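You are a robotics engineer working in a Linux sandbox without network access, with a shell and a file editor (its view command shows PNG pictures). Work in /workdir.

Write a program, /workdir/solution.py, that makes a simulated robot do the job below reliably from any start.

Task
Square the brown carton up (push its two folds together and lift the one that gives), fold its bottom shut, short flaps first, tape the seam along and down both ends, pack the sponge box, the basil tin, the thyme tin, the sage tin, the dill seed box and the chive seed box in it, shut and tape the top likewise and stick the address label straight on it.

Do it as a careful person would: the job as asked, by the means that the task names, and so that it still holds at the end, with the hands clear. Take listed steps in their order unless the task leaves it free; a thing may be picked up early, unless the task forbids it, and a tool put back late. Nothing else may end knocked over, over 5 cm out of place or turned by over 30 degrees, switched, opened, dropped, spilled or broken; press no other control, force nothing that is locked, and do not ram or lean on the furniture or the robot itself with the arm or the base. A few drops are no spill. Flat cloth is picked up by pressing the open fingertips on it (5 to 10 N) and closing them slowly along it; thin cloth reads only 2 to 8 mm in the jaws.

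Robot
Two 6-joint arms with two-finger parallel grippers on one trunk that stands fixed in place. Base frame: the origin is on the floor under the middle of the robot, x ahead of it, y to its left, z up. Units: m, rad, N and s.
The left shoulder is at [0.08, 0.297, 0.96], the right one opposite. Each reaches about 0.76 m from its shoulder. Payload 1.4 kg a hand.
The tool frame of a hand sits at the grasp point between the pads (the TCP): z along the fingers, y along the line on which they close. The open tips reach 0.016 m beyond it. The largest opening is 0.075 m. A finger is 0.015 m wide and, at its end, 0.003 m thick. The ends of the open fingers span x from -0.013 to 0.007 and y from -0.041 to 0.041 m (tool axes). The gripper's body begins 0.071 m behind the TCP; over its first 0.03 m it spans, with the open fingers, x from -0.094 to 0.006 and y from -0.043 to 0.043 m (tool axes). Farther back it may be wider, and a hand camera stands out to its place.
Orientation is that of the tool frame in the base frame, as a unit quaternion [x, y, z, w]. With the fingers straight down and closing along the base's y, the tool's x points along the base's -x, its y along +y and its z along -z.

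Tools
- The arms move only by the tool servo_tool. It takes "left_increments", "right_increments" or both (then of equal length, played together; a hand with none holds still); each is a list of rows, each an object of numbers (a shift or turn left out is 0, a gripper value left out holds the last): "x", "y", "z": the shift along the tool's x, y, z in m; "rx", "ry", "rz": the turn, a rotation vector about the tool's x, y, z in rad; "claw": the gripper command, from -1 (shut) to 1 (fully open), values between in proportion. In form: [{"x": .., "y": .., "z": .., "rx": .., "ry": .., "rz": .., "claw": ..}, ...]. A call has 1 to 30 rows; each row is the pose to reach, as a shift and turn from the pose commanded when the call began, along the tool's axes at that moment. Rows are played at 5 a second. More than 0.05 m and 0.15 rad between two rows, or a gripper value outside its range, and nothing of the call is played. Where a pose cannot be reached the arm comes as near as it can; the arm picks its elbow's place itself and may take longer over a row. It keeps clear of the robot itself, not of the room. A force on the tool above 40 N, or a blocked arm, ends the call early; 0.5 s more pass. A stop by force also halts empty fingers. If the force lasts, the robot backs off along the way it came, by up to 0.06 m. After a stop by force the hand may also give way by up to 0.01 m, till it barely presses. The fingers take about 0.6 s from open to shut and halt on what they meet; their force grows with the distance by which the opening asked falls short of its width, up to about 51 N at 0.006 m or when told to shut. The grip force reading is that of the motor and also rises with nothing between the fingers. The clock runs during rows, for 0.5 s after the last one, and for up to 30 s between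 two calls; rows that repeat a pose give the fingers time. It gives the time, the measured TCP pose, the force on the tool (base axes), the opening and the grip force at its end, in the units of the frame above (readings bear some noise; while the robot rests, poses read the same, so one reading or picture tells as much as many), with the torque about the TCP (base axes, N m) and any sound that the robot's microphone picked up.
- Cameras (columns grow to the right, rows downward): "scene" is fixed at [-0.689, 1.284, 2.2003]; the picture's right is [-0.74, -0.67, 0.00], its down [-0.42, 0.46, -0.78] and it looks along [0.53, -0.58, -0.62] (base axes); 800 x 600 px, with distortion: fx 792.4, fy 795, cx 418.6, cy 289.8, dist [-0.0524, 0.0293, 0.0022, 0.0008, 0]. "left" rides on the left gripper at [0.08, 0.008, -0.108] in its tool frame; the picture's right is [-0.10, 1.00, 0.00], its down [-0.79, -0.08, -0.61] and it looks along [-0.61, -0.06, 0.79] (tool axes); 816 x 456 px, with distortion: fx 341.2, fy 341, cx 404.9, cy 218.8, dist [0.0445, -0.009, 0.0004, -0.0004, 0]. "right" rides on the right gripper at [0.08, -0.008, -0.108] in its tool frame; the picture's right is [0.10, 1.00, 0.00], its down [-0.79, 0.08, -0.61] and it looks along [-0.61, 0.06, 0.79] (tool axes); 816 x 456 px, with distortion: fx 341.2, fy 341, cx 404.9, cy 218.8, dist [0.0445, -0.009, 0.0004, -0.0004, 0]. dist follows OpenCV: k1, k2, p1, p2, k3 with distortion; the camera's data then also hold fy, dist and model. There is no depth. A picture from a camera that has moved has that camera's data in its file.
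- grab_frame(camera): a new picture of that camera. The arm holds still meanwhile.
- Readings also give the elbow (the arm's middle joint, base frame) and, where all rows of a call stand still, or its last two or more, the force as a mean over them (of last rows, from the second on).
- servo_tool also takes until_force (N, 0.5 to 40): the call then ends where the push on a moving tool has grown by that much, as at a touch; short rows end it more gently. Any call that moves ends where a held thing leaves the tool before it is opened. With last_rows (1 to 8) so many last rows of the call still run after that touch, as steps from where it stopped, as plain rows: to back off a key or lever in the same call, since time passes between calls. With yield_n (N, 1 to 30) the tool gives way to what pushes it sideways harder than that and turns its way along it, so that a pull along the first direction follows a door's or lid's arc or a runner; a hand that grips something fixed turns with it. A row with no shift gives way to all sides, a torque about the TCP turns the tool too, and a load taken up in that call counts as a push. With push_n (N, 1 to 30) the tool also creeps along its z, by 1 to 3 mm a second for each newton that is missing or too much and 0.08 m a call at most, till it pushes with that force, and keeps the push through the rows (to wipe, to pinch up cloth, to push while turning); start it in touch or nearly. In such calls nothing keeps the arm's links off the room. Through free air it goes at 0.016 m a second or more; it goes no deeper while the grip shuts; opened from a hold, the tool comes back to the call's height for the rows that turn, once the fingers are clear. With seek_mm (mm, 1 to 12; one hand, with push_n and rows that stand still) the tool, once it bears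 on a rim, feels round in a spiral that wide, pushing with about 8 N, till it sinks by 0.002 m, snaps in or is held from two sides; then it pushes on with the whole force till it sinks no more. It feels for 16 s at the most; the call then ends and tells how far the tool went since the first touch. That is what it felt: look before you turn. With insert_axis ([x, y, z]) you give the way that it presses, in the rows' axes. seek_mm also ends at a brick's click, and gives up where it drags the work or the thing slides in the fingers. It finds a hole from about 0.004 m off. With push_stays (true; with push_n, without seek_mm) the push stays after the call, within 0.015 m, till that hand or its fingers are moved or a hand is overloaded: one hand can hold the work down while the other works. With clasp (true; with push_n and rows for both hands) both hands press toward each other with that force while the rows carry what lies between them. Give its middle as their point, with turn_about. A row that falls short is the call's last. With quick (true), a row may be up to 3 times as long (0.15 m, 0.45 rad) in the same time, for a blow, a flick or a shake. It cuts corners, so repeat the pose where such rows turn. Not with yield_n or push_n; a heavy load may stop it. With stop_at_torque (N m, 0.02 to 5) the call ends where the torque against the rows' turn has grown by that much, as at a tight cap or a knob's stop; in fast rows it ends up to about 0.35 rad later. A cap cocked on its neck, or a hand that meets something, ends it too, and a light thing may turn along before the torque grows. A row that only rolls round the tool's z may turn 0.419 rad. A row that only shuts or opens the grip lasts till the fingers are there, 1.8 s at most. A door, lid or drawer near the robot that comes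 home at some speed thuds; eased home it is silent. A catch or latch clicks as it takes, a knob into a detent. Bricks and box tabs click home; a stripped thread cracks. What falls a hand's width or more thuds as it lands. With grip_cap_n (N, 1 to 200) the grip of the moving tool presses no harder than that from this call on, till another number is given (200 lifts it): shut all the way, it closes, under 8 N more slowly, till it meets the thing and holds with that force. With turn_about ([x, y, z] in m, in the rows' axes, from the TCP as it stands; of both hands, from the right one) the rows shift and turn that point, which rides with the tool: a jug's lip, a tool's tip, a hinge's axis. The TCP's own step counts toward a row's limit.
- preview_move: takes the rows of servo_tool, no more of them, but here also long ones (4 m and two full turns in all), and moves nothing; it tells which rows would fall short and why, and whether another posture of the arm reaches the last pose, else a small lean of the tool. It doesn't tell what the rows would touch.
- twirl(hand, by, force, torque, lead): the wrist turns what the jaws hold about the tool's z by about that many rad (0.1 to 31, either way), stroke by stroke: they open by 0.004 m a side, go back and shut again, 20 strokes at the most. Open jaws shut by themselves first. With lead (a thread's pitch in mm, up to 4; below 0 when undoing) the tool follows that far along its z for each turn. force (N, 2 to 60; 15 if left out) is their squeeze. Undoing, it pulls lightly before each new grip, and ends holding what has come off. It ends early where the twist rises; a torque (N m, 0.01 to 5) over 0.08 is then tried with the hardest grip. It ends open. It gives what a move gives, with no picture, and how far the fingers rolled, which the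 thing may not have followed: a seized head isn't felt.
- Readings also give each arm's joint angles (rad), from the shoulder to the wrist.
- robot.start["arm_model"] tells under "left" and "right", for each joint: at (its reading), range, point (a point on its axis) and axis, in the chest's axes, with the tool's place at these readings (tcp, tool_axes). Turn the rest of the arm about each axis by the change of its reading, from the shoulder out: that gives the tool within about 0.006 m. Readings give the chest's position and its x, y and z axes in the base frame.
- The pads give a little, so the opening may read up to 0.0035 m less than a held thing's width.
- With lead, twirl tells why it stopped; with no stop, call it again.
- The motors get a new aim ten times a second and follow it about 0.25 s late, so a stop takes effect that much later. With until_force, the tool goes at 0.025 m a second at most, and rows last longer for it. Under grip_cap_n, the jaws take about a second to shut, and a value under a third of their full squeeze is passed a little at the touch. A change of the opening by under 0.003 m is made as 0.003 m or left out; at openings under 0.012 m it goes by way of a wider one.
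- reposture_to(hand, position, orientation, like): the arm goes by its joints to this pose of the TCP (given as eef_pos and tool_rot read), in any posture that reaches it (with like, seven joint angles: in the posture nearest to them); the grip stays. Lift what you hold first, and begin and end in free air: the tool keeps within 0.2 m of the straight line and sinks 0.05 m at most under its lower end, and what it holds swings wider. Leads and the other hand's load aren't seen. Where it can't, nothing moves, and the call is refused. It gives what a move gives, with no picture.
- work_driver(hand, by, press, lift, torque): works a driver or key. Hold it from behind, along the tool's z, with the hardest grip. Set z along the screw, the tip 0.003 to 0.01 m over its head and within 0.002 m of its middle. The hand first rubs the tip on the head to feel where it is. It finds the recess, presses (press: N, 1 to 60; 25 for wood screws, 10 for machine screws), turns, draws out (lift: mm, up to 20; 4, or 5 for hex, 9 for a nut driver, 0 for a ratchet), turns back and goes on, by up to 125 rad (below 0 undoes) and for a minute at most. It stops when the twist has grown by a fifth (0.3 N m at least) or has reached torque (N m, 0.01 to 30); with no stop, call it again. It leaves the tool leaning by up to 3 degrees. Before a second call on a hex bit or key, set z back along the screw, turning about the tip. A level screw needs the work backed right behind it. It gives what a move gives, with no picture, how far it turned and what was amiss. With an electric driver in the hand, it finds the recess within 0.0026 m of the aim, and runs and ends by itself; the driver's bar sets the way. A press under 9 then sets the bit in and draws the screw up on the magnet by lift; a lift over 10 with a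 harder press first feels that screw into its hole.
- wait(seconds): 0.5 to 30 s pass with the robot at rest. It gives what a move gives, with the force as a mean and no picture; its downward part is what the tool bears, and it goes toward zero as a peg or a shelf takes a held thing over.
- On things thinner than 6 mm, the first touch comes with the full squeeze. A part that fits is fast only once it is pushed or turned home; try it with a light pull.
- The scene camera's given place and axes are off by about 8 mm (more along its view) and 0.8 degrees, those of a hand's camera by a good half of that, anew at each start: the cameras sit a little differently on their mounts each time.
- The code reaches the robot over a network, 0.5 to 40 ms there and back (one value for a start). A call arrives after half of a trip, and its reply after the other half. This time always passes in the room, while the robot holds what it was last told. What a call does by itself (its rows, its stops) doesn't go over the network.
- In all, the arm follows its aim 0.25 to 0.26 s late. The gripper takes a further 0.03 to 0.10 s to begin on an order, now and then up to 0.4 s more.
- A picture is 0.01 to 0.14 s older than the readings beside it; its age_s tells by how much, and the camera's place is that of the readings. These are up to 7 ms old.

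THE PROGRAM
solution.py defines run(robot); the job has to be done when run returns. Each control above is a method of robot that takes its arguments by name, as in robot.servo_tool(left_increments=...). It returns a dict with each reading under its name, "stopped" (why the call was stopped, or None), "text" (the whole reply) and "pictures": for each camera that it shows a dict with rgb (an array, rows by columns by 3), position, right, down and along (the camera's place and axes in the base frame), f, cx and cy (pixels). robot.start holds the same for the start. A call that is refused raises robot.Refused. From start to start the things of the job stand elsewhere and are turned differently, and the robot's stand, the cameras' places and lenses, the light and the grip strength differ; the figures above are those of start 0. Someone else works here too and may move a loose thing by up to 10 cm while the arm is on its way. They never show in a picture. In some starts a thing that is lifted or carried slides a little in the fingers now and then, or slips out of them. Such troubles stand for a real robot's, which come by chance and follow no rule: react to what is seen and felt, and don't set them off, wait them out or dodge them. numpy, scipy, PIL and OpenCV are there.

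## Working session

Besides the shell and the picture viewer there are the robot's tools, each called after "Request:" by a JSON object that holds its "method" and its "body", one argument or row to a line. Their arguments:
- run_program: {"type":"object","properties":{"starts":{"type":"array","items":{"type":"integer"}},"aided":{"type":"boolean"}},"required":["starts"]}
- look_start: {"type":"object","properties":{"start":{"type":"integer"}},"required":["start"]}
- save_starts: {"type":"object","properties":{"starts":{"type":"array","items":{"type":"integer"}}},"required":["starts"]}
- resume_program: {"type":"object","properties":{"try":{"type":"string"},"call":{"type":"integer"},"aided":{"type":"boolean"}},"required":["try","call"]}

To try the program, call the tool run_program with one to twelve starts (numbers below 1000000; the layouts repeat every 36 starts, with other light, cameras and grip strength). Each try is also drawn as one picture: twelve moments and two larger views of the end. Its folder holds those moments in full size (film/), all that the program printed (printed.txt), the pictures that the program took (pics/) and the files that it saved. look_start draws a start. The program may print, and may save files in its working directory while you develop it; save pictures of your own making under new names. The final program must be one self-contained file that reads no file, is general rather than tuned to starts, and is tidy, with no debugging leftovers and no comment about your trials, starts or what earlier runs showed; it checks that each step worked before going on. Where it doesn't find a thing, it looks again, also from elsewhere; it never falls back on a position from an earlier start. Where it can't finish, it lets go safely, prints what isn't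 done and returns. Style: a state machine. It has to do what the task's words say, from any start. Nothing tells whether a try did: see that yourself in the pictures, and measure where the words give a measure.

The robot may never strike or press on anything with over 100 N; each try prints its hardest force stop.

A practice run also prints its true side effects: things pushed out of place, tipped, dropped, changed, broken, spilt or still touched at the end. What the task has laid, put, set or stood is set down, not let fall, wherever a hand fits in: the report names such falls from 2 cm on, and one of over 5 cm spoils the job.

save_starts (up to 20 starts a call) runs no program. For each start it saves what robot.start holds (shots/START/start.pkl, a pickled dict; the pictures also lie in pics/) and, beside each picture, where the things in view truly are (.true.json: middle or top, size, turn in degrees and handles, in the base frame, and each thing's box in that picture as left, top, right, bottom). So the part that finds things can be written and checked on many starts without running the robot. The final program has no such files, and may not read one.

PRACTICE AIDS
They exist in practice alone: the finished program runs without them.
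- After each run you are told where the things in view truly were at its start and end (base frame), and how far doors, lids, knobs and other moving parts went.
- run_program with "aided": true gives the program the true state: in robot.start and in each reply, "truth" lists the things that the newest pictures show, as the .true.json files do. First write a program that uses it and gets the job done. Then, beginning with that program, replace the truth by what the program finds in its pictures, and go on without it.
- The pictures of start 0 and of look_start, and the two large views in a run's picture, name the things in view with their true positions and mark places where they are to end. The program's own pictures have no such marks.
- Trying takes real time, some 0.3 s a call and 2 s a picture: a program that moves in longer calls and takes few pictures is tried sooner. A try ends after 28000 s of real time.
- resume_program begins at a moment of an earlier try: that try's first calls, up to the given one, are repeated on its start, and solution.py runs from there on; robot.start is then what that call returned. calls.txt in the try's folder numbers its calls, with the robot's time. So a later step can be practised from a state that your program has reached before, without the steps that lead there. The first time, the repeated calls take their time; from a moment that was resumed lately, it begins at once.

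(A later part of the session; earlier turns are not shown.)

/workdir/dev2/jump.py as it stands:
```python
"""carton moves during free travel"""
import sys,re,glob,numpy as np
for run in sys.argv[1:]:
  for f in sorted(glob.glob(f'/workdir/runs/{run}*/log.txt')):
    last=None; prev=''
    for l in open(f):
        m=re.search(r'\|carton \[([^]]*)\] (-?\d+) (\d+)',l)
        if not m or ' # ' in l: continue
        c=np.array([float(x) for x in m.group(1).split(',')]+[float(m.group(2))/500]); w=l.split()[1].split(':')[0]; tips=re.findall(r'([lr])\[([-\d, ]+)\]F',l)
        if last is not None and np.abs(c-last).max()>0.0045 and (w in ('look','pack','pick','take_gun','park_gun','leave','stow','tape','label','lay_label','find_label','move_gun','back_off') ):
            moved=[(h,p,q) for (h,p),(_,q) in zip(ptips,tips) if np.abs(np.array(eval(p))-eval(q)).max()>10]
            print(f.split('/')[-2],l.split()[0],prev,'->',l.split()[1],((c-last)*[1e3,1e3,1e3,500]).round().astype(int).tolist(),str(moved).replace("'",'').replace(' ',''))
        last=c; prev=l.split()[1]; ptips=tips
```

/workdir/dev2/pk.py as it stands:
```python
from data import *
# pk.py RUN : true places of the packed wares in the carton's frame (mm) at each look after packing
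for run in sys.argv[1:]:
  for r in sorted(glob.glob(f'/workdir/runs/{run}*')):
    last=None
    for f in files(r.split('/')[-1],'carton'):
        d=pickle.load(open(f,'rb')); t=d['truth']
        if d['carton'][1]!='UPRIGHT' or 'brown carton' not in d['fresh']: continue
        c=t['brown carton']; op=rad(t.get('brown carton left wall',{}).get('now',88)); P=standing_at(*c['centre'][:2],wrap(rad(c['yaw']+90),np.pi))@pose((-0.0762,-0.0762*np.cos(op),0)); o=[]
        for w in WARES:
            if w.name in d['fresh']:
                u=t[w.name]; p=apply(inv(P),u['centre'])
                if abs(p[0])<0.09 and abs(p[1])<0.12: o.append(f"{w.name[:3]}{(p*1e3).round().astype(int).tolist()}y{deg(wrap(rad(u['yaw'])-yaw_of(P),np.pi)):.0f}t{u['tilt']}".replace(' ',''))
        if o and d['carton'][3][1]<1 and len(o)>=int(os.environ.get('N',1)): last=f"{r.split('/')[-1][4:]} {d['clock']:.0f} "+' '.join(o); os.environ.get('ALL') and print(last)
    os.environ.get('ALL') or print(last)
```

Request:
{"method": "run_program", "body": {
  "starts": [36,38,44,46,76],
  "aided": true
}}

```text
start 36: the program ran to its end; ended at 2121 s after 817 calls; force stops 0; side effects: none; picture: runs/116_start36/film.png
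truly, at the start (base frame, m): brown carton middle [0.469, 0.024, 0.742], turned -103.0 degrees; sponge box middle [0.555, 0.343, 0.77], turned -76.0 degrees; brown carton inside top [0.426, 0.034, 0.818], turned -103.0 degrees; basil tin middle [0.407, 0.215, 0.765], turned -87.0 degrees; thyme tin middle [0.493, 0.232, 0.765], turned -79.0 degrees; sage tin middle [0.58, 0.249, 0.765], turned -71.0 degrees; dill seed box middle [0.386, 0.31, 0.761], turned -82.0 degrees; chive seed box middle [0.467, 0.325, 0.761], turned -79.0 degrees; address label middle [0.545, -0.509, 0.824], turned -87.0 degrees; goods board middle [0.484, 0.281, 0.744], turned -79.0 degrees; brown carton back bottom flap middle [0.349, -0.102, 0.751], turned to 0.0 degrees (shut 90.0, open 0.0); brown carton left bottom flap middle [0.394, 0.077, 0.748], turned to 0.0 degrees (shut 90.0, open 0.0); brown carton front bottom flap middle [0.382, 0.044, 0.742], turned to 0.0 degrees (shut 90.0, open 0.0); brown carton back wall middle [0.436, -0.122, 0.751], turned to 178.0 degrees (shut 90.0, open 0.0); brown carton left wall middle [0.477, 0.058, 0.748], turned to 2.0 degrees (shut 90.0, open 0.0); brown carton back top flap middle [0.522, -0.142, 0.751], turned to 0.0 degrees (shut 90.0, open 0.0)
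truly, at the end (base frame, m): brown carton middle [0.529, -0.056, 0.792], turned -80.0 degrees; address label middle [0.418, -0.083, 0.846], turned 10.0 degrees; brown carton right top flap middle [0.466, -0.145, 0.839], turned to 90.6 degrees (shut 90.0, open 0.0); brown carton right wall middle [0.475, -0.183, 0.792], turned to 87.4 degrees (shut 90.0, open 0.0); brown carton back top flap middle [0.417, -0.083, 0.843], turned to 90.0 degrees (shut 90.0, open 0.0); brown carton back wall middle [0.38, -0.09, 0.793], turned to 92.6 degrees (shut 90.0, open 0.0); green tape gun middle [0.539, -0.376, 0.778], turned 2.0 degrees; tape board middle [0.546, -0.441, 0.744], turned -87.0 degrees; brown carton front top flap middle [0.492, -0.062, 0.843], turned to 90.3 degrees (shut 90.0, open 0.0); label feeder middle [0.571, -0.508, 0.786], turned -87.0 degrees; goods board middle [0.484, 0.281, 0.744], turned -79.0 degrees; brown carton left top flap middle [0.443, 0.0, 0.836], turned to 94.2 degrees (shut 90.0, open 0.0); brown carton left bottom flap middle [0.443, 0.0, 0.745], turned to 89.7 degrees (shut 90.0, open 0.0); brown carton left wall middle [0.434, 0.037, 0.792], turned to 87.4 degrees (shut 90.0, open 0.0)
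truly, parts that move: brown carton back bottom flap turns from 90 (shut) to 0 (open) degrees: 0 at the start, -9.5 to 90.4 on the way, 90 at the end; brown carton left bottom flap turns from 90 (shut) to 0 (open) degrees: 0 at the start, 0 to 156.3 on the way, 89.7 at the end; brown carton front bottom flap turns from 90 (shut) to 0 (open) degrees: 0 at the start, -7.7 to 90.5 on the way, 90 at the end; brown carton back wall turns from 90 (shut) to 0 (open) degrees: 178 at the start, 45 to 178 on the way, 92.6 at the end; brown carton left wall turns from 90 (shut) to 0 (open) degrees: 2 at the start, 2 to 116 on the way, 87.4 at the end; brown carton back top flap turns from 90 (shut) to 0 (open) degrees: 0 at the start, -9 to 90.4 on the way, 90 at the end; brown carton left top flap turns from 90 (shut) to 0 (open) degrees: 0 at the start, 0 to 156.9 on the way, 94.2 at the end; brown carton front top flap turns from 90 (shut) to 0 (open) degrees: 0 at the start, -10.1 to 90.4 on the way, 90.3 at the end
SURVEY 0; OPEN 155; SQUARE 280; STAND 343; FOLD_SHORT 399; FOLD_LONG 503; TAPE 736; CHECK_TAPE 950; TURN 1004; PACK 1090; FOLD_SHORT 1493; FOLD_LONG 1629; TAPE 1748; CHECK_TAPE 1946; RETURN_GUN 1996; LABEL 2022; DONE 2110; END DONE 2121 cpu 329

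start 38: the program ran to its end; ended at 2098 s after 811 calls; force stops 0; side effects: none; picture: runs/116_start38/film.png
truly, at the start (base frame, m): brown carton middle [0.407, 0.046, 0.742], turned -95.0 degrees; sponge box middle [0.321, 0.291, 0.77], turned 99.0 degrees; brown carton inside top [0.362, 0.05, 0.818], turned -95.0 degrees; basil tin middle [0.478, 0.408, 0.765], turned 89.0 degrees; thyme tin middle [0.391, 0.397, 0.765], turned 97.0 degrees; sage tin middle [0.303, 0.386, 0.765], turned 105.0 degrees; dill seed box middle [0.492, 0.311, 0.761], turned 94.0 degrees; chive seed box middle [0.41, 0.302, 0.761], turned 97.0 degrees; address label middle [0.376, -0.447, 0.824], turned -91.0 degrees; brown carton front bottom flap middle [0.318, 0.054, 0.742], turned to 0.0 degrees (shut 90.0, open 0.0); goods board middle [0.397, 0.347, 0.744], turned 97.0 degrees; brown carton left bottom flap middle [0.325, 0.089, 0.748], turned to 0.0 degrees (shut 90.0, open 0.0); brown carton back bottom flap middle [0.305, -0.095, 0.751], turned to 0.0 degrees (shut 90.0, open 0.0); brown carton left wall middle [0.41, 0.081, 0.748], turned to 2.0 degrees (shut 90.0, open 0.0); brown carton back wall middle [0.393, -0.103, 0.751], turned to 178.0 degrees (shut 90.0, open 0.0); brown carton front top flap middle [0.495, 0.038, 0.742], turned to 0.0 degrees (shut 90.0, open 0.0)
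truly, at the end (base frame, m): brown carton middle [0.504, -0.025, 0.792], turned -79.0 degrees; address label middle [0.398, -0.054, 0.846], turned 11.0 degrees; green tape gun middle [0.377, -0.311, 0.778], turned -1.0 degrees; label feeder middle [0.402, -0.447, 0.786], turned -91.0 degrees; tape board middle [0.382, -0.379, 0.744], turned -91.0 degrees; brown carton right top flap middle [0.442, -0.116, 0.838], turned to 91.0 degrees (shut 90.0, open 0.0); goods board middle [0.397, 0.347, 0.744], turned 97.0 degrees; brown carton right wall middle [0.451, -0.153, 0.792], turned to 87.4 degrees (shut 90.0, open 0.0); brown carton back top flap middle [0.392, -0.054, 0.843], turned to 90.3 degrees (shut 90.0, open 0.0); brown carton back wall middle [0.355, -0.061, 0.792], turned to 92.6 degrees (shut 90.0, open 0.0); brown carton front top flap middle [0.467, -0.032, 0.843], turned to 90.4 degrees (shut 90.0, open 0.0); brown carton left top flap middle [0.416, 0.03, 0.833], turned to 99.7 degrees (shut 90.0, open 0.0); brown carton left wall middle [0.407, 0.067, 0.792], turned to 87.4 degrees (shut 90.0, open 0.0)
truly, parts that move: brown carton front bottom flap turns from 90 (shut) to 0 (open) degrees: 0 at the start, -8.7 to 90.4 on the way, 90 at the end; brown carton left bottom flap turns from 90 (shut) to 0 (open) degrees: 0 at the start, 0 to 155 on the way, 89.7 at the end; brown carton back bottom flap turns from 90 (shut) to 0 (open) degrees: 0 at the start, -8.6 to 90.4 on the way, 90 at the end; brown carton left wall turns from 90 (shut) to 0 (open) degrees: 2 at the start, 2 to 116 on the way, 87.4 at the end; brown carton back wall turns from 90 (shut) to 0 (open) degrees: 178 at the start, 45 to 178 on the way, 92.6 at the end; brown carton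 front top flap turns from 90 (shut) to 0 (open) degrees: 0 at the start, -10.6 to 90.6 on the way, 90.4 at the end; brown carton back top flap turns from 90 (shut) to 0 (open) degrees: 0 at the start, -8.3 to 90.4 on the way, 90.3 at the end; brown carton left top flap turns from 90 (shut) to 0 (open) degrees: 0 at the start, -0.8 to 166.4 on the way, 99.7 at the end
SURVEY 0; OPEN 159; SQUARE 288; STAND 349; FOLD_SHORT 405; FOLD_LONG 507; TAPE 678; CHECK_TAPE 889; TURN 940; PACK 1033; FOLD_SHORT 1442; FOLD_LONG 1573; TAPE 1742; CHECK_TAPE 1926; RETURN_GUN 1974; LABEL 2001; DONE 2087; END DONE 2098 cpu 341

start 44: the program ran to its end; ended at 2051 s after 810 calls; force stops 0; side effects: none; picture: runs/116_start44/film.png
truly, at the start (base frame, m): brown carton middle [0.419, 0.025, 0.742], turned -106.0 degrees; sponge box middle [0.543, 0.352, 0.77], turned -97.0 degrees; brown carton inside top [0.376, 0.037, 0.818], turned -106.0 degrees; basil tin middle [0.36, 0.283, 0.765], turned -107.0 degrees; thyme tin middle [0.447, 0.269, 0.765], turned -99.0 degrees; sage tin middle [0.534, 0.255, 0.765], turned -91.0 degrees; dill seed box middle [0.374, 0.379, 0.761], turned -102.0 degrees; chive seed box middle [0.455, 0.366, 0.761], turned -100.0 degrees; address label middle [0.493, -0.497, 0.824], turned -94.0 degrees; brown carton back bottom flap middle [0.292, -0.094, 0.751], turned to 0.0 degrees (shut 90.0, open 0.0); brown carton front bottom flap middle [0.333, 0.05, 0.742], turned to 0.0 degrees (shut 90.0, open 0.0); brown carton back wall middle [0.377, -0.119, 0.751], turned to 178.0 degrees (shut 90.0, open 0.0); goods board middle [0.455, 0.319, 0.744], turned -99.0 degrees; brown carton left bottom flap middle [0.347, 0.082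, 0.748], turned to 0.0 degrees (shut 90.0, open 0.0); brown carton left wall middle [0.428, 0.059, 0.748], turned to 2.0 degrees (shut 90.0, open 0.0); brown carton back top flap middle [0.462, -0.144, 0.751], turned to 0.0 degrees (shut 90.0, open 0.0)
truly, at the end (base frame, m): brown carton middle [0.526, -0.057, 0.792], turned -77.0 degrees; address label middle [0.42, -0.09, 0.845], turned 12.0 degrees; brown carton right top flap middle [0.468, -0.15, 0.839], turned to 89.9 degrees (shut 90.0, open 0.0); brown carton right wall middle [0.478, -0.187, 0.792], turned to 87.4 degrees (shut 90.0, open 0.0); green tape gun middle [0.503, -0.364, 0.778], turned -5.0 degrees; brown carton back top flap middle [0.415, -0.09, 0.843], turned to 90.0 degrees (shut 90.0, open 0.0); brown carton back wall middle [0.378, -0.099, 0.792], turned to 92.6 degrees (shut 90.0, open 0.0); tape board middle [0.504, -0.43, 0.744], turned -94.0 degrees; label feeder middle [0.519, -0.499, 0.786], turned -94.0 degrees; goods board middle [0.455, 0.318, 0.744], turned -99.0 degrees; brown carton front top flap middle [0.489, -0.066, 0.843], turned to 90.2 degrees (shut 90.0, open 0.0); brown carton left top flap middle [0.437, -0.006, 0.839], turned to 90.3 degrees (shut 90.0, open 0.0); brown carton left wall middle [0.427, 0.031, 0.792], turned to 87.4 degrees (shut 90.0, open 0.0)
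truly, parts that move: brown carton back bottom flap turns from 90 (shut) to 0 (open) degrees: 0 at the start, -9.5 to 90.3 on the way, 90 at the end; brown carton front bottom flap turns from 90 (shut) to 0 (open) degrees: 0 at the start, -8.2 to 90.4 on the way, 90 at the end; brown carton back wall turns from 90 (shut) to 0 (open) degrees: 178 at the start, 45 to 178 on the way, 92.6 at the end; brown carton left bottom flap turns from 90 (shut) to 0 (open) degrees: 0 at the start, 0 to 149.8 on the way, 89.7 at the end; brown carton left wall turns from 90 (shut) to 0 (open) degrees: 2 at the start, 2 to 115.5 on the way, 87.4 at the end; brown carton back top flap turns from 90 (shut) to 0 (open) degrees: 0 at the start, -8.6 to 90.3 on the way, 90 at the end; brown carton left top flap turns from 90 (shut) to 0 (open) degrees: 0 at the start, 0 to 151 on the way, 90.3 at the end; brown carton front top flap turns from 90 (shut) to 0 (open) degrees: 0 at the start, -10.6 to 90.3 on the way, 90.2 at the end
SURVEY 0; OPEN 156; SQUARE 250; STAND 307; FOLD_SHORT 366; FOLD_LONG 472; TAPE 609; CHECK_TAPE 819; TURN 872; PACK 959; Trying to pack the goods: what the hand is to take has been moved.
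  at 1197 pack:2311 pick:2333 come_over:1965
FOLD_SHORT 1378; FOLD_LONG 1513; TAPE 1624; Trying to tape the seam: the tape gun does not sit well in the hand.
  at 1708 tape:2188 find_hold:1460
CHECK_TAPE 1876; RETURN_GUN 1924; LABEL 1949; DONE 2037; END DONE 2051 cpu 337

start 46: the program ran to its end; ended at 2130 s after 836 calls; force stops 0; side effects: none; picture: runs/116_start46/film.png
truly, at the start (base frame, m): brown carton middle [0.453, 0.047, 0.742], turned -114.0 degrees; sponge box middle [0.463, 0.453, 0.77], turned -16.0 degrees; brown carton inside top [0.413, 0.066, 0.818], turned -114.0 degrees; basil tin middle [0.502, 0.261, 0.765], turned -26.0 degrees; thyme tin middle [0.529, 0.345, 0.765], turned -18.0 degrees; sage tin middle [0.557, 0.428, 0.765], turned -10.0 degrees; dill seed box middle [0.409, 0.289, 0.761], turned -21.0 degrees; chive seed box middle [0.435, 0.367, 0.761], turned -18.0 degrees; address label middle [0.512, -0.471, 0.824], turned -89.0 degrees; brown carton back bottom flap middle [0.311, -0.053, 0.751], turned to 0.0 degrees (shut 90.0, open 0.0); brown carton right bottom flap middle [0.3, -0.087, 0.744], turned to -0.0 degrees (shut 90.0, open 0.0); brown carton back wall middle [0.392, -0.089, 0.751], turned to 178.0 degrees (shut 90.0, open 0.0); brown carton front bottom flap middle [0.372, 0.084, 0.742], turned to 0.0 degrees (shut 90.0, open 0.0); goods board middle [0.482, 0.36, 0.744], turned -18.0 degrees; brown carton left bottom flap middle [0.39, 0.114, 0.748], turned to 0.0 degrees (shut 90.0, open 0.0); brown carton back top flap middle [0.473, -0.126, 0.751], turned to 0.0 degrees (shut 90.0, open 0.0)
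truly, at the end (base frame, m): brown carton middle [0.538, -0.055, 0.792], turned -80.0 degrees; address label middle [0.43, -0.083, 0.846], turned 11.0 degrees; brown carton right top flap middle [0.474, -0.145, 0.839], turned to 90.1 degrees (shut 90.0, open 0.0); brown carton right wall middle [0.482, -0.182, 0.792], turned to 87.4 degrees (shut 90.0, open 0.0); green tape gun middle [0.516, -0.337, 0.778], turned 1.0 degrees; brown carton back top flap middle [0.426, -0.082, 0.843], turned to 90.0 degrees (shut 90.0, open 0.0); tape board middle [0.516, -0.403, 0.744], turned -89.0 degrees; brown carton back wall middle [0.388, -0.088, 0.793], turned to 92.6 degrees (shut 90.0, open 0.0); label feeder middle [0.538, -0.471, 0.786], turned -89.0 degrees; goods board middle [0.482, 0.36, 0.744], turned -18.0 degrees; brown carton front top flap middle [0.501, -0.062, 0.843], turned to 89.9 degrees (shut 90.0, open 0.0); brown carton left top flap middle [0.452, 0.001, 0.838], turned to 91.8 degrees (shut 90.0, open 0.0); brown carton left bottom flap middle [0.452, 0.001, 0.746], turned to 89.7 degrees (shut 90.0, open 0.0); brown carton left wall middle [0.444, 0.038, 0.792], turned to 87.4 degrees (shut 90.0, open 0.0)
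truly, parts that move: brown carton back bottom flap turns from 90 (shut) to 0 (open) degrees: 0 at the start, -9.1 to 90.4 on the way, 89.9 at the end; brown carton right bottom flap turns from 90 (shut) to 0 (open) degrees: -0 at the start, -0 to 157 on the way, 89.7 at the end; brown carton back wall turns from 90 (shut) to 0 (open) degrees: 178 at the start, 45 to 178 on the way, 92.6 at the end; brown carton front bottom flap turns from 90 (shut) to 0 (open) degrees: 0 at the start, -7.9 to 90.4 on the way, 89.9 at the end; brown carton left bottom flap turns from 90 (shut) to 0 (open) degrees: 0 at the start, 0 to 154.1 on the way, 89.7 at the end; brown carton back top flap turns from 90 (shut) to 0 (open) degrees: 0 at the start, -8.7 to 90.4 on the way, 90 at the end; brown carton left wall turns from 90 (shut) to 0 (open) degrees: 2 at the start, 2 to 115.7 on the way, 87.4 at the end; brown carton front top flap turns from 90 (shut) to 0 (open) degrees: 0 at the start, -10.2 to 90.3 on the way, 89.9 at the end
SURVEY 0; OPEN 158; SQUARE 287; STAND 346; FOLD_SHORT 405; FOLD_LONG 504; TAPE 685; CHECK_TAPE 889; TURN 939; PACK 1026; FOLD_SHORT 1437; FOLD_LONG 1617; TAPE 1772; CHECK_TAPE 1962; RETURN_GUN 2010; LABEL 2035; DONE 2118; END DONE 2130 cpu 335

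start 76: the program ran to its end; ended at 2040 s after 790 calls; force stops 0; side effects: none; picture: runs/116_start76/film.png
truly, at the start (base frame, m): brown carton middle [0.435, 0.112, 0.742], turned -74.0 degrees; sponge box middle [0.45, 0.359, 0.77], turned 88.0 degrees; brown carton inside top [0.392, 0.1, 0.818], turned -74.0 degrees; basil tin middle [0.626, 0.444, 0.765], turned 78.0 degrees; thyme tin middle [0.539, 0.45, 0.765], turned 86.0 degrees; sage tin middle [0.451, 0.456, 0.765], turned 94.0 degrees; dill seed box middle [0.622, 0.347, 0.761], turned 83.0 degrees; chive seed box middle [0.54, 0.353, 0.761], turned 86.0 degrees; address label middle [0.489, -0.423, 0.824], turned -78.0 degrees; brown carton back bottom flap middle [0.39, -0.056, 0.751], turned to 0.0 degrees (shut 90.0, open 0.0); brown carton front bottom flap middle [0.349, 0.088, 0.742], turned to 0.0 degrees (shut 90.0, open 0.0); brown carton left bottom flap middle [0.343, 0.123, 0.748], turned to 0.0 degrees (shut 90.0, open 0.0); brown carton back wall middle [0.476, -0.032, 0.751], turned to 178.0 degrees (shut 90.0, open 0.0); brown carton left wall middle [0.425, 0.146, 0.748], turned to 2.0 degrees (shut 90.0, open 0.0); brown carton back top flap middle [0.561, -0.008, 0.751], turned to 0.0 degrees (shut 90.0, open 0.0); brown carton front top flap middle [0.52, 0.136, 0.742], turned to 0.0 degrees (shut 90.0, open 0.0)
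truly, at the end (base frame, m): brown carton middle [0.509, -0.042, 0.792], turned -79.0 degrees; address label middle [0.402, -0.071, 0.845], turned 10.0 degrees; green tape gun middle [0.457, -0.292, 0.778], turned 13.0 degrees; brown carton right top flap middle [0.447, -0.132, 0.839], turned to 89.9 degrees (shut 90.0, open 0.0); brown carton right wall middle [0.455, -0.17, 0.792], turned to 87.4 degrees (shut 90.0, open 0.0); tape board middle [0.48, -0.356, 0.744], turned -78.0 degrees; label feeder middle [0.515, -0.418, 0.786], turned -78.0 degrees; brown carton back top flap middle [0.397, -0.07, 0.843], turned to 90.0 degrees (shut 90.0, open 0.0); brown carton back wall middle [0.36, -0.077, 0.792], turned to 92.6 degrees (shut 90.0, open 0.0); brown carton front top flap middle [0.472, -0.049, 0.843], turned to 90.1 degrees (shut 90.0, open 0.0); goods board middle [0.535, 0.4, 0.744], turned 86.0 degrees; brown carton left top flap middle [0.422, 0.013, 0.838], turned to 92.0 degrees (shut 90.0, open 0.0); brown carton left bottom flap middle [0.422, 0.013, 0.745], turned to 89.7 degrees (shut 90.0, open 0.0); brown carton left wall middle [0.414, 0.05, 0.792], turned to 87.4 degrees (shut 90.0, open 0.0)
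truly, parts that move: brown carton back bottom flap turns from 90 (shut) to 0 (open) degrees: 0 at the start, -9.5 to 90.3 on the way, 90 at the end; brown carton front bottom flap turns from 90 (shut) to 0 (open) degrees: 0 at the start, -10.4 to 90.4 on the way, 90 at the end; brown carton left bottom flap turns from 90 (shut) to 0 (open) degrees: 0 at the start, 0 to 149.6 on the way, 89.7 at the end; brown carton back wall turns from 90 (shut) to 0 (open) degrees: 178 at the start, 45 to 178 on the way, 92.6 at the end; brown carton left wall turns from 90 (shut) to 0 (open) degrees: 2 at the start, 2 to 116 on the way, 87.4 at the end; brown carton back top flap turns from 90 (shut) to 0 (open) degrees: 0 at the start, -9.6 to 90.4 on the way, 90 at the end; brown carton front top flap turns from 90 (shut) to 0 (open) degrees: 0 at the start, -11.2 to 90.3 on the way, 90.1 at the end; brown carton left top flap turns from 90 (shut) to 0 (open) degrees: 0 at the start, 0 to 153.6 on the way, 92 at the end
SURVEY 0; OPEN 159; SQUARE 289; STAND 347; FOLD_SHORT 419; FOLD_LONG 520; TAPE 646; CHECK_TAPE 854; TURN 905; PACK 989; Trying to pack the goods: what the hand is to take has been moved.
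  at 1124 pack:2311 pick:2333 come_over:1965
FOLD_SHORT 1432; FOLD_LONG 1570; TAPE 1685; CHECK_TAPE 1872; RETURN_GUN 1921; LABEL 1945; DONE 2029; END DONE 2040 cpu 344
```

```bash
cd /workdir; python3 dev2/an.py 116 | cut -c1-200; dev2/py dev2/pk.py 116; python3 dev2/jump.py 116 | cut -c1-200; ls runs/116_start38 runs/116_start38/film | head -150 | grep -v look | tr '\n' ' '
```

```text
== 116_start36
   837 hold 0.63 [-2. -4.9 0.4 -0.6]
   1004 ends bareFalse[.32,.31,.35,.6,.5,.53]
   1836 hold 0.56 [-3.2 -1.9 0.7 -0.1]
   1995 ends bareFalse[.32,.22,.22,.57,.54,.56]
   2061 hanging 0.69 [ 1.8 2.2 0.1 7.2 47.4]
   fold_long2 fold_long3 fold_long2 | min share {'carton': 0.43, 'gun': 0.5, 'ends': 0.58, 'wares': 0.53, 'ware': 0.49, 'label': 0.8}
== 116_start38
   349 carton n2 0.33 TUBE [ 0.393 -0.043] yaw -6 open 88 [-0 -0 0 0.] vs guess [-5, -13, 3] ERR [-7, -2, 2] 87 [0 0 0 0.]
   779 hold 0.52 [-2.6 -2.5 -0.2 -0.1]
   939 ends bareFalse[.37,.37,.32,.55,.59,.56]
   1819 hold 0.54 [-0.9 -8.2 4.8 -0.6]
   1974 ends bareFalse[.46,.38,.39,.55,.55,.57]
   2041 hanging 0.66 [ 2.2 2.3 -0.7 5.2 51.3]
   fold_long2 fold_long3 fold_long2 fold_long3 | min share {'carton': 0.33, 'gun': 0.5, 'ends': 0.56, 'wares': 0.57, 'ware': 0.34, 'label': 0.8}
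== 116_start44
   712 hold 0.59 [-2.9 -3.1 -0.2 -0.6]
   871 ends bareFalse[.34,.34,.34,.52,.52,.51]
   1196 ware n1 0.56 sage tin moved [-58, -11, 0] ERR [2, -2] 0
   1196.8 # TROUBLE what the hand is to take has been moved
   1707 hold 0.31 [ -0.9 -28.8 7.3 -0.8] TROUBLE
   1707.9 # TROUBLE the tape gun does not sit well in the hand
   1724 put_gun:2156 STOP stopped in row 10 (right hand): the force on the tool changed by as much as was asked; the commanded pose now lies on the row
   1770 hold 0.54 [-3.3 -3.7 -0.2 -0.7]
   1923 ends bareFalse[nan,nan,.16,.53,.53,.55]
   1935 gun n1 0.58 moved [4, 0, 0] ERR [7, 3, 0]
   1987 hanging 0.69 [ 3.1 2.9 1. 7. 47.3]
   fold_long2 fold_long2 | min share {'carton': 0.42, 'gun': 0.52, 'ends': 0.55, 'wares': 0.44, 'ware': 0.48, 'label': 0.81}
== 116_start46
   230 carton n2 0.62 TUBE [0.438 0.054] yaw -6 open 2 [-0 -0 -0 0.] vs guess [-3, -5, -16] ERR [-4, -1, 0] 2 [0 0 0 0.]
   779 hold 0.48 [4.2 1.8 2.7 0.8]
   938 ends bareFalse[.54,.81,.71,.54,.52,.57]
   1854 hold 0.44 [-1.6 -7.1 4.4 2.3]
   2009 ends bareFalse[.28,.24,.19,.6,.56,.57]
   2021 gun n1 0.61 moved [3, 1, 0] ERR [8, 2, 0]
   2073 hanging 0.66 [ 0.9 5.5 -0.1 6.1 46.9]
   fold_long2 fold_long3 fold_long2 | min share {'carton': 0.4, 'gun': 0.55, 'ends': 0.56, 'wares': 0.58, 'ware': 0.46, 'label': 0.72}
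== 116_start76
   198 carton n2 0.60 TUBE [0.427 0.113] yaw 16 open 3 [-0 -0 -0 0.] vs guess [0, 0, 0] ERR [-7, 3, 0] 2 [0 0 0 0.]
   418 carton n4 0.48 BOTTOM_UP [ 0.39 -0.069] yaw 9 open 71 [-3 0 7 0.] vs guess [13, 19, -1] ERR [-7, 1, 0] 71 [ 1 0 1 -0.]
   747 hold 0.58 [-2.2 -2. -0.3 -0.3]
   905 ends bareFalse[.4,.45,.35,.58,.57,.55]
   1123 ware n1 0.48 basil tin moved [-10, 29, 0] ERR [0, 6] 0
   1123.5 # TROUBLE what the hand is to take has been moved
   1275 ware n1 0.55 sage tin moved [1, 1, 0] ERR [1, 7] 0
   1277 ware n1 0.56 sage tin moved [0, -1, 0] ERR [1, 7] 0
   1337 ware n1 0.63 dill seed box moved [0, 1, 0] ERR [-1, 7] 1
   1763 hold 0.57 [-2.9 -3. 0.5 -0.8]
   1921 ends bareFalse[.39,.32,.37,.58,.62,.66]
   1931 gun n1 0.65 moved [5, 0, 0] ERR [7, 3, 0]
   1983 hanging 0.66 [ 6.6 3.6 1.4 5.4 46.4]
   fold_long2 fold_long2 | min share {'carton': 0.43, 'gun': 0.57, 'ends': 0.56, 'wares': 0.55, 'ware': 0.48, 'label': 0.79}
start36 1581 spo[-43,5,27]y-88t3 bas[46,26,22]y-5t6 thy[41,-29,23]y-1t7 sag[-44,-2,63]y-80t3 dil[44,2,51]y89t1 chi[36,1,75]y-1t1
start38 1525 spo[-43,3,27]y-90t3 bas[46,29,22]y73t6 thy[46,-26,22]y-5t7 sag[-42,4,64]y10t3 dil[43,2,51]y-89t0 chi[39,4,75]y-1t0
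start44 1463 spo[-42,4,27]y-87t3 bas[44,27,22]y77t6 thy[46,-26,22]y-1t7 sag[-47,-1,63]y-80t3 dil[42,4,51]y-90t1 chi[36,3,75]y1t1
start46 1569 spo[-42,5,27]y-89t3 bas[44,24,22]y-13t6 thy[45,-30,23]y45t7 sag[-47,-9,63]y-32t3 dil[44,0,51]y-90t0 chi[39,-4,75]y-1t0
start76 1516 spo[-42,5,27]y-88t3 bas[41,29,22]y42t6 thy[45,-28,22]y88t7 sag[-47,0,63]y-35t3 dil[41,1,51]y88t1 chi[35,3,75]y-1t1
116_start36 1137.2 shove:1931 -> pack:2305 [-30, 34, 0, -8] [(l,386,127,849,290,177,979),(r,399,-157,846,330,-329,964)]
116_start38 1078.4 shove:1931 -> pack:2305 [-23, 16, 0, -5] [(l,395,170,843,295,197,975),(r,392,-116,850,332,-331,964)]
116_start46 2007.5 shove:1931 -> look:1325 [28, -37, 0, -34] [(l,356,28,848,395,121,963),(r,553,-175,849,361,-195,937)]
runs/116_start38: calls.txt film film.png log.txt marks3.pkl pics printed.txt solution.py  runs/116_start38/film: 00_0s.png 01_60s.png 02_96s.png 03_194s.png 04_319s.png 05_517s.png 06_715s.png 07_981s.png 08_1218s.png 09_1503s.png 10_1761s.png 11_2098s.png 
```

View /workdir/runs/116_start38/film.png

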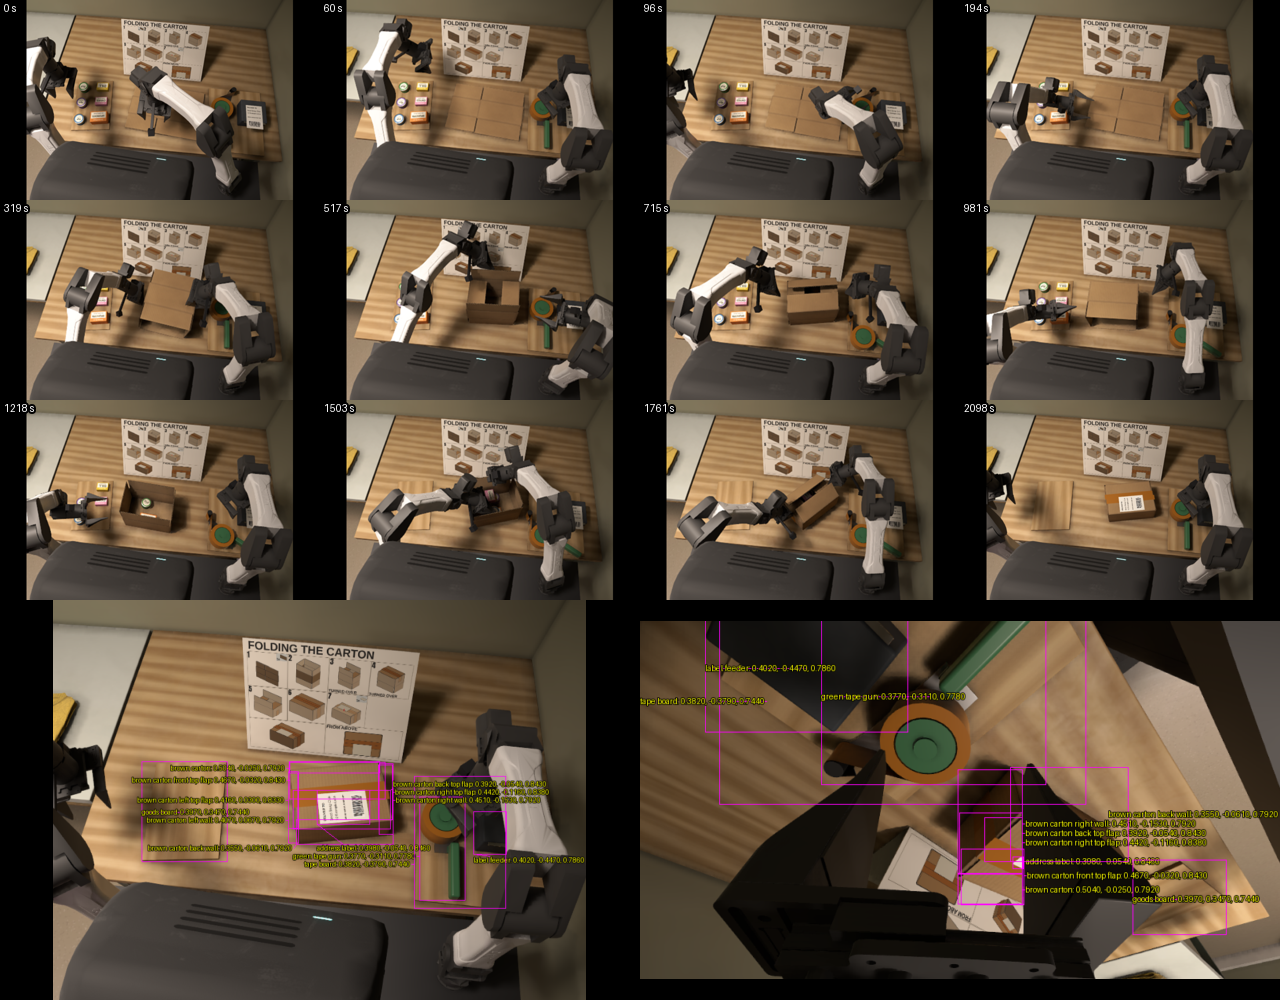

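```bash
cd /workdir && ls src && wc -l src/*.py
```

```text
a_geometry.py
b_arms.py
c_rig.py
d_sight.py
e_things.py
e_zmodels.py
f_eyes.py
g_touches.py
h_job.py
   137 src/a_geometry.py
   142 src/b_arms.py
   261 src/c_rig.py
   210 src/d_sight.py
   169 src/e_things.py
   360 src/e_zmodels.py
   228 src/f_eyes.py
   238 src/g_touches.py
   710 src/h_job.py
  2455 total
```

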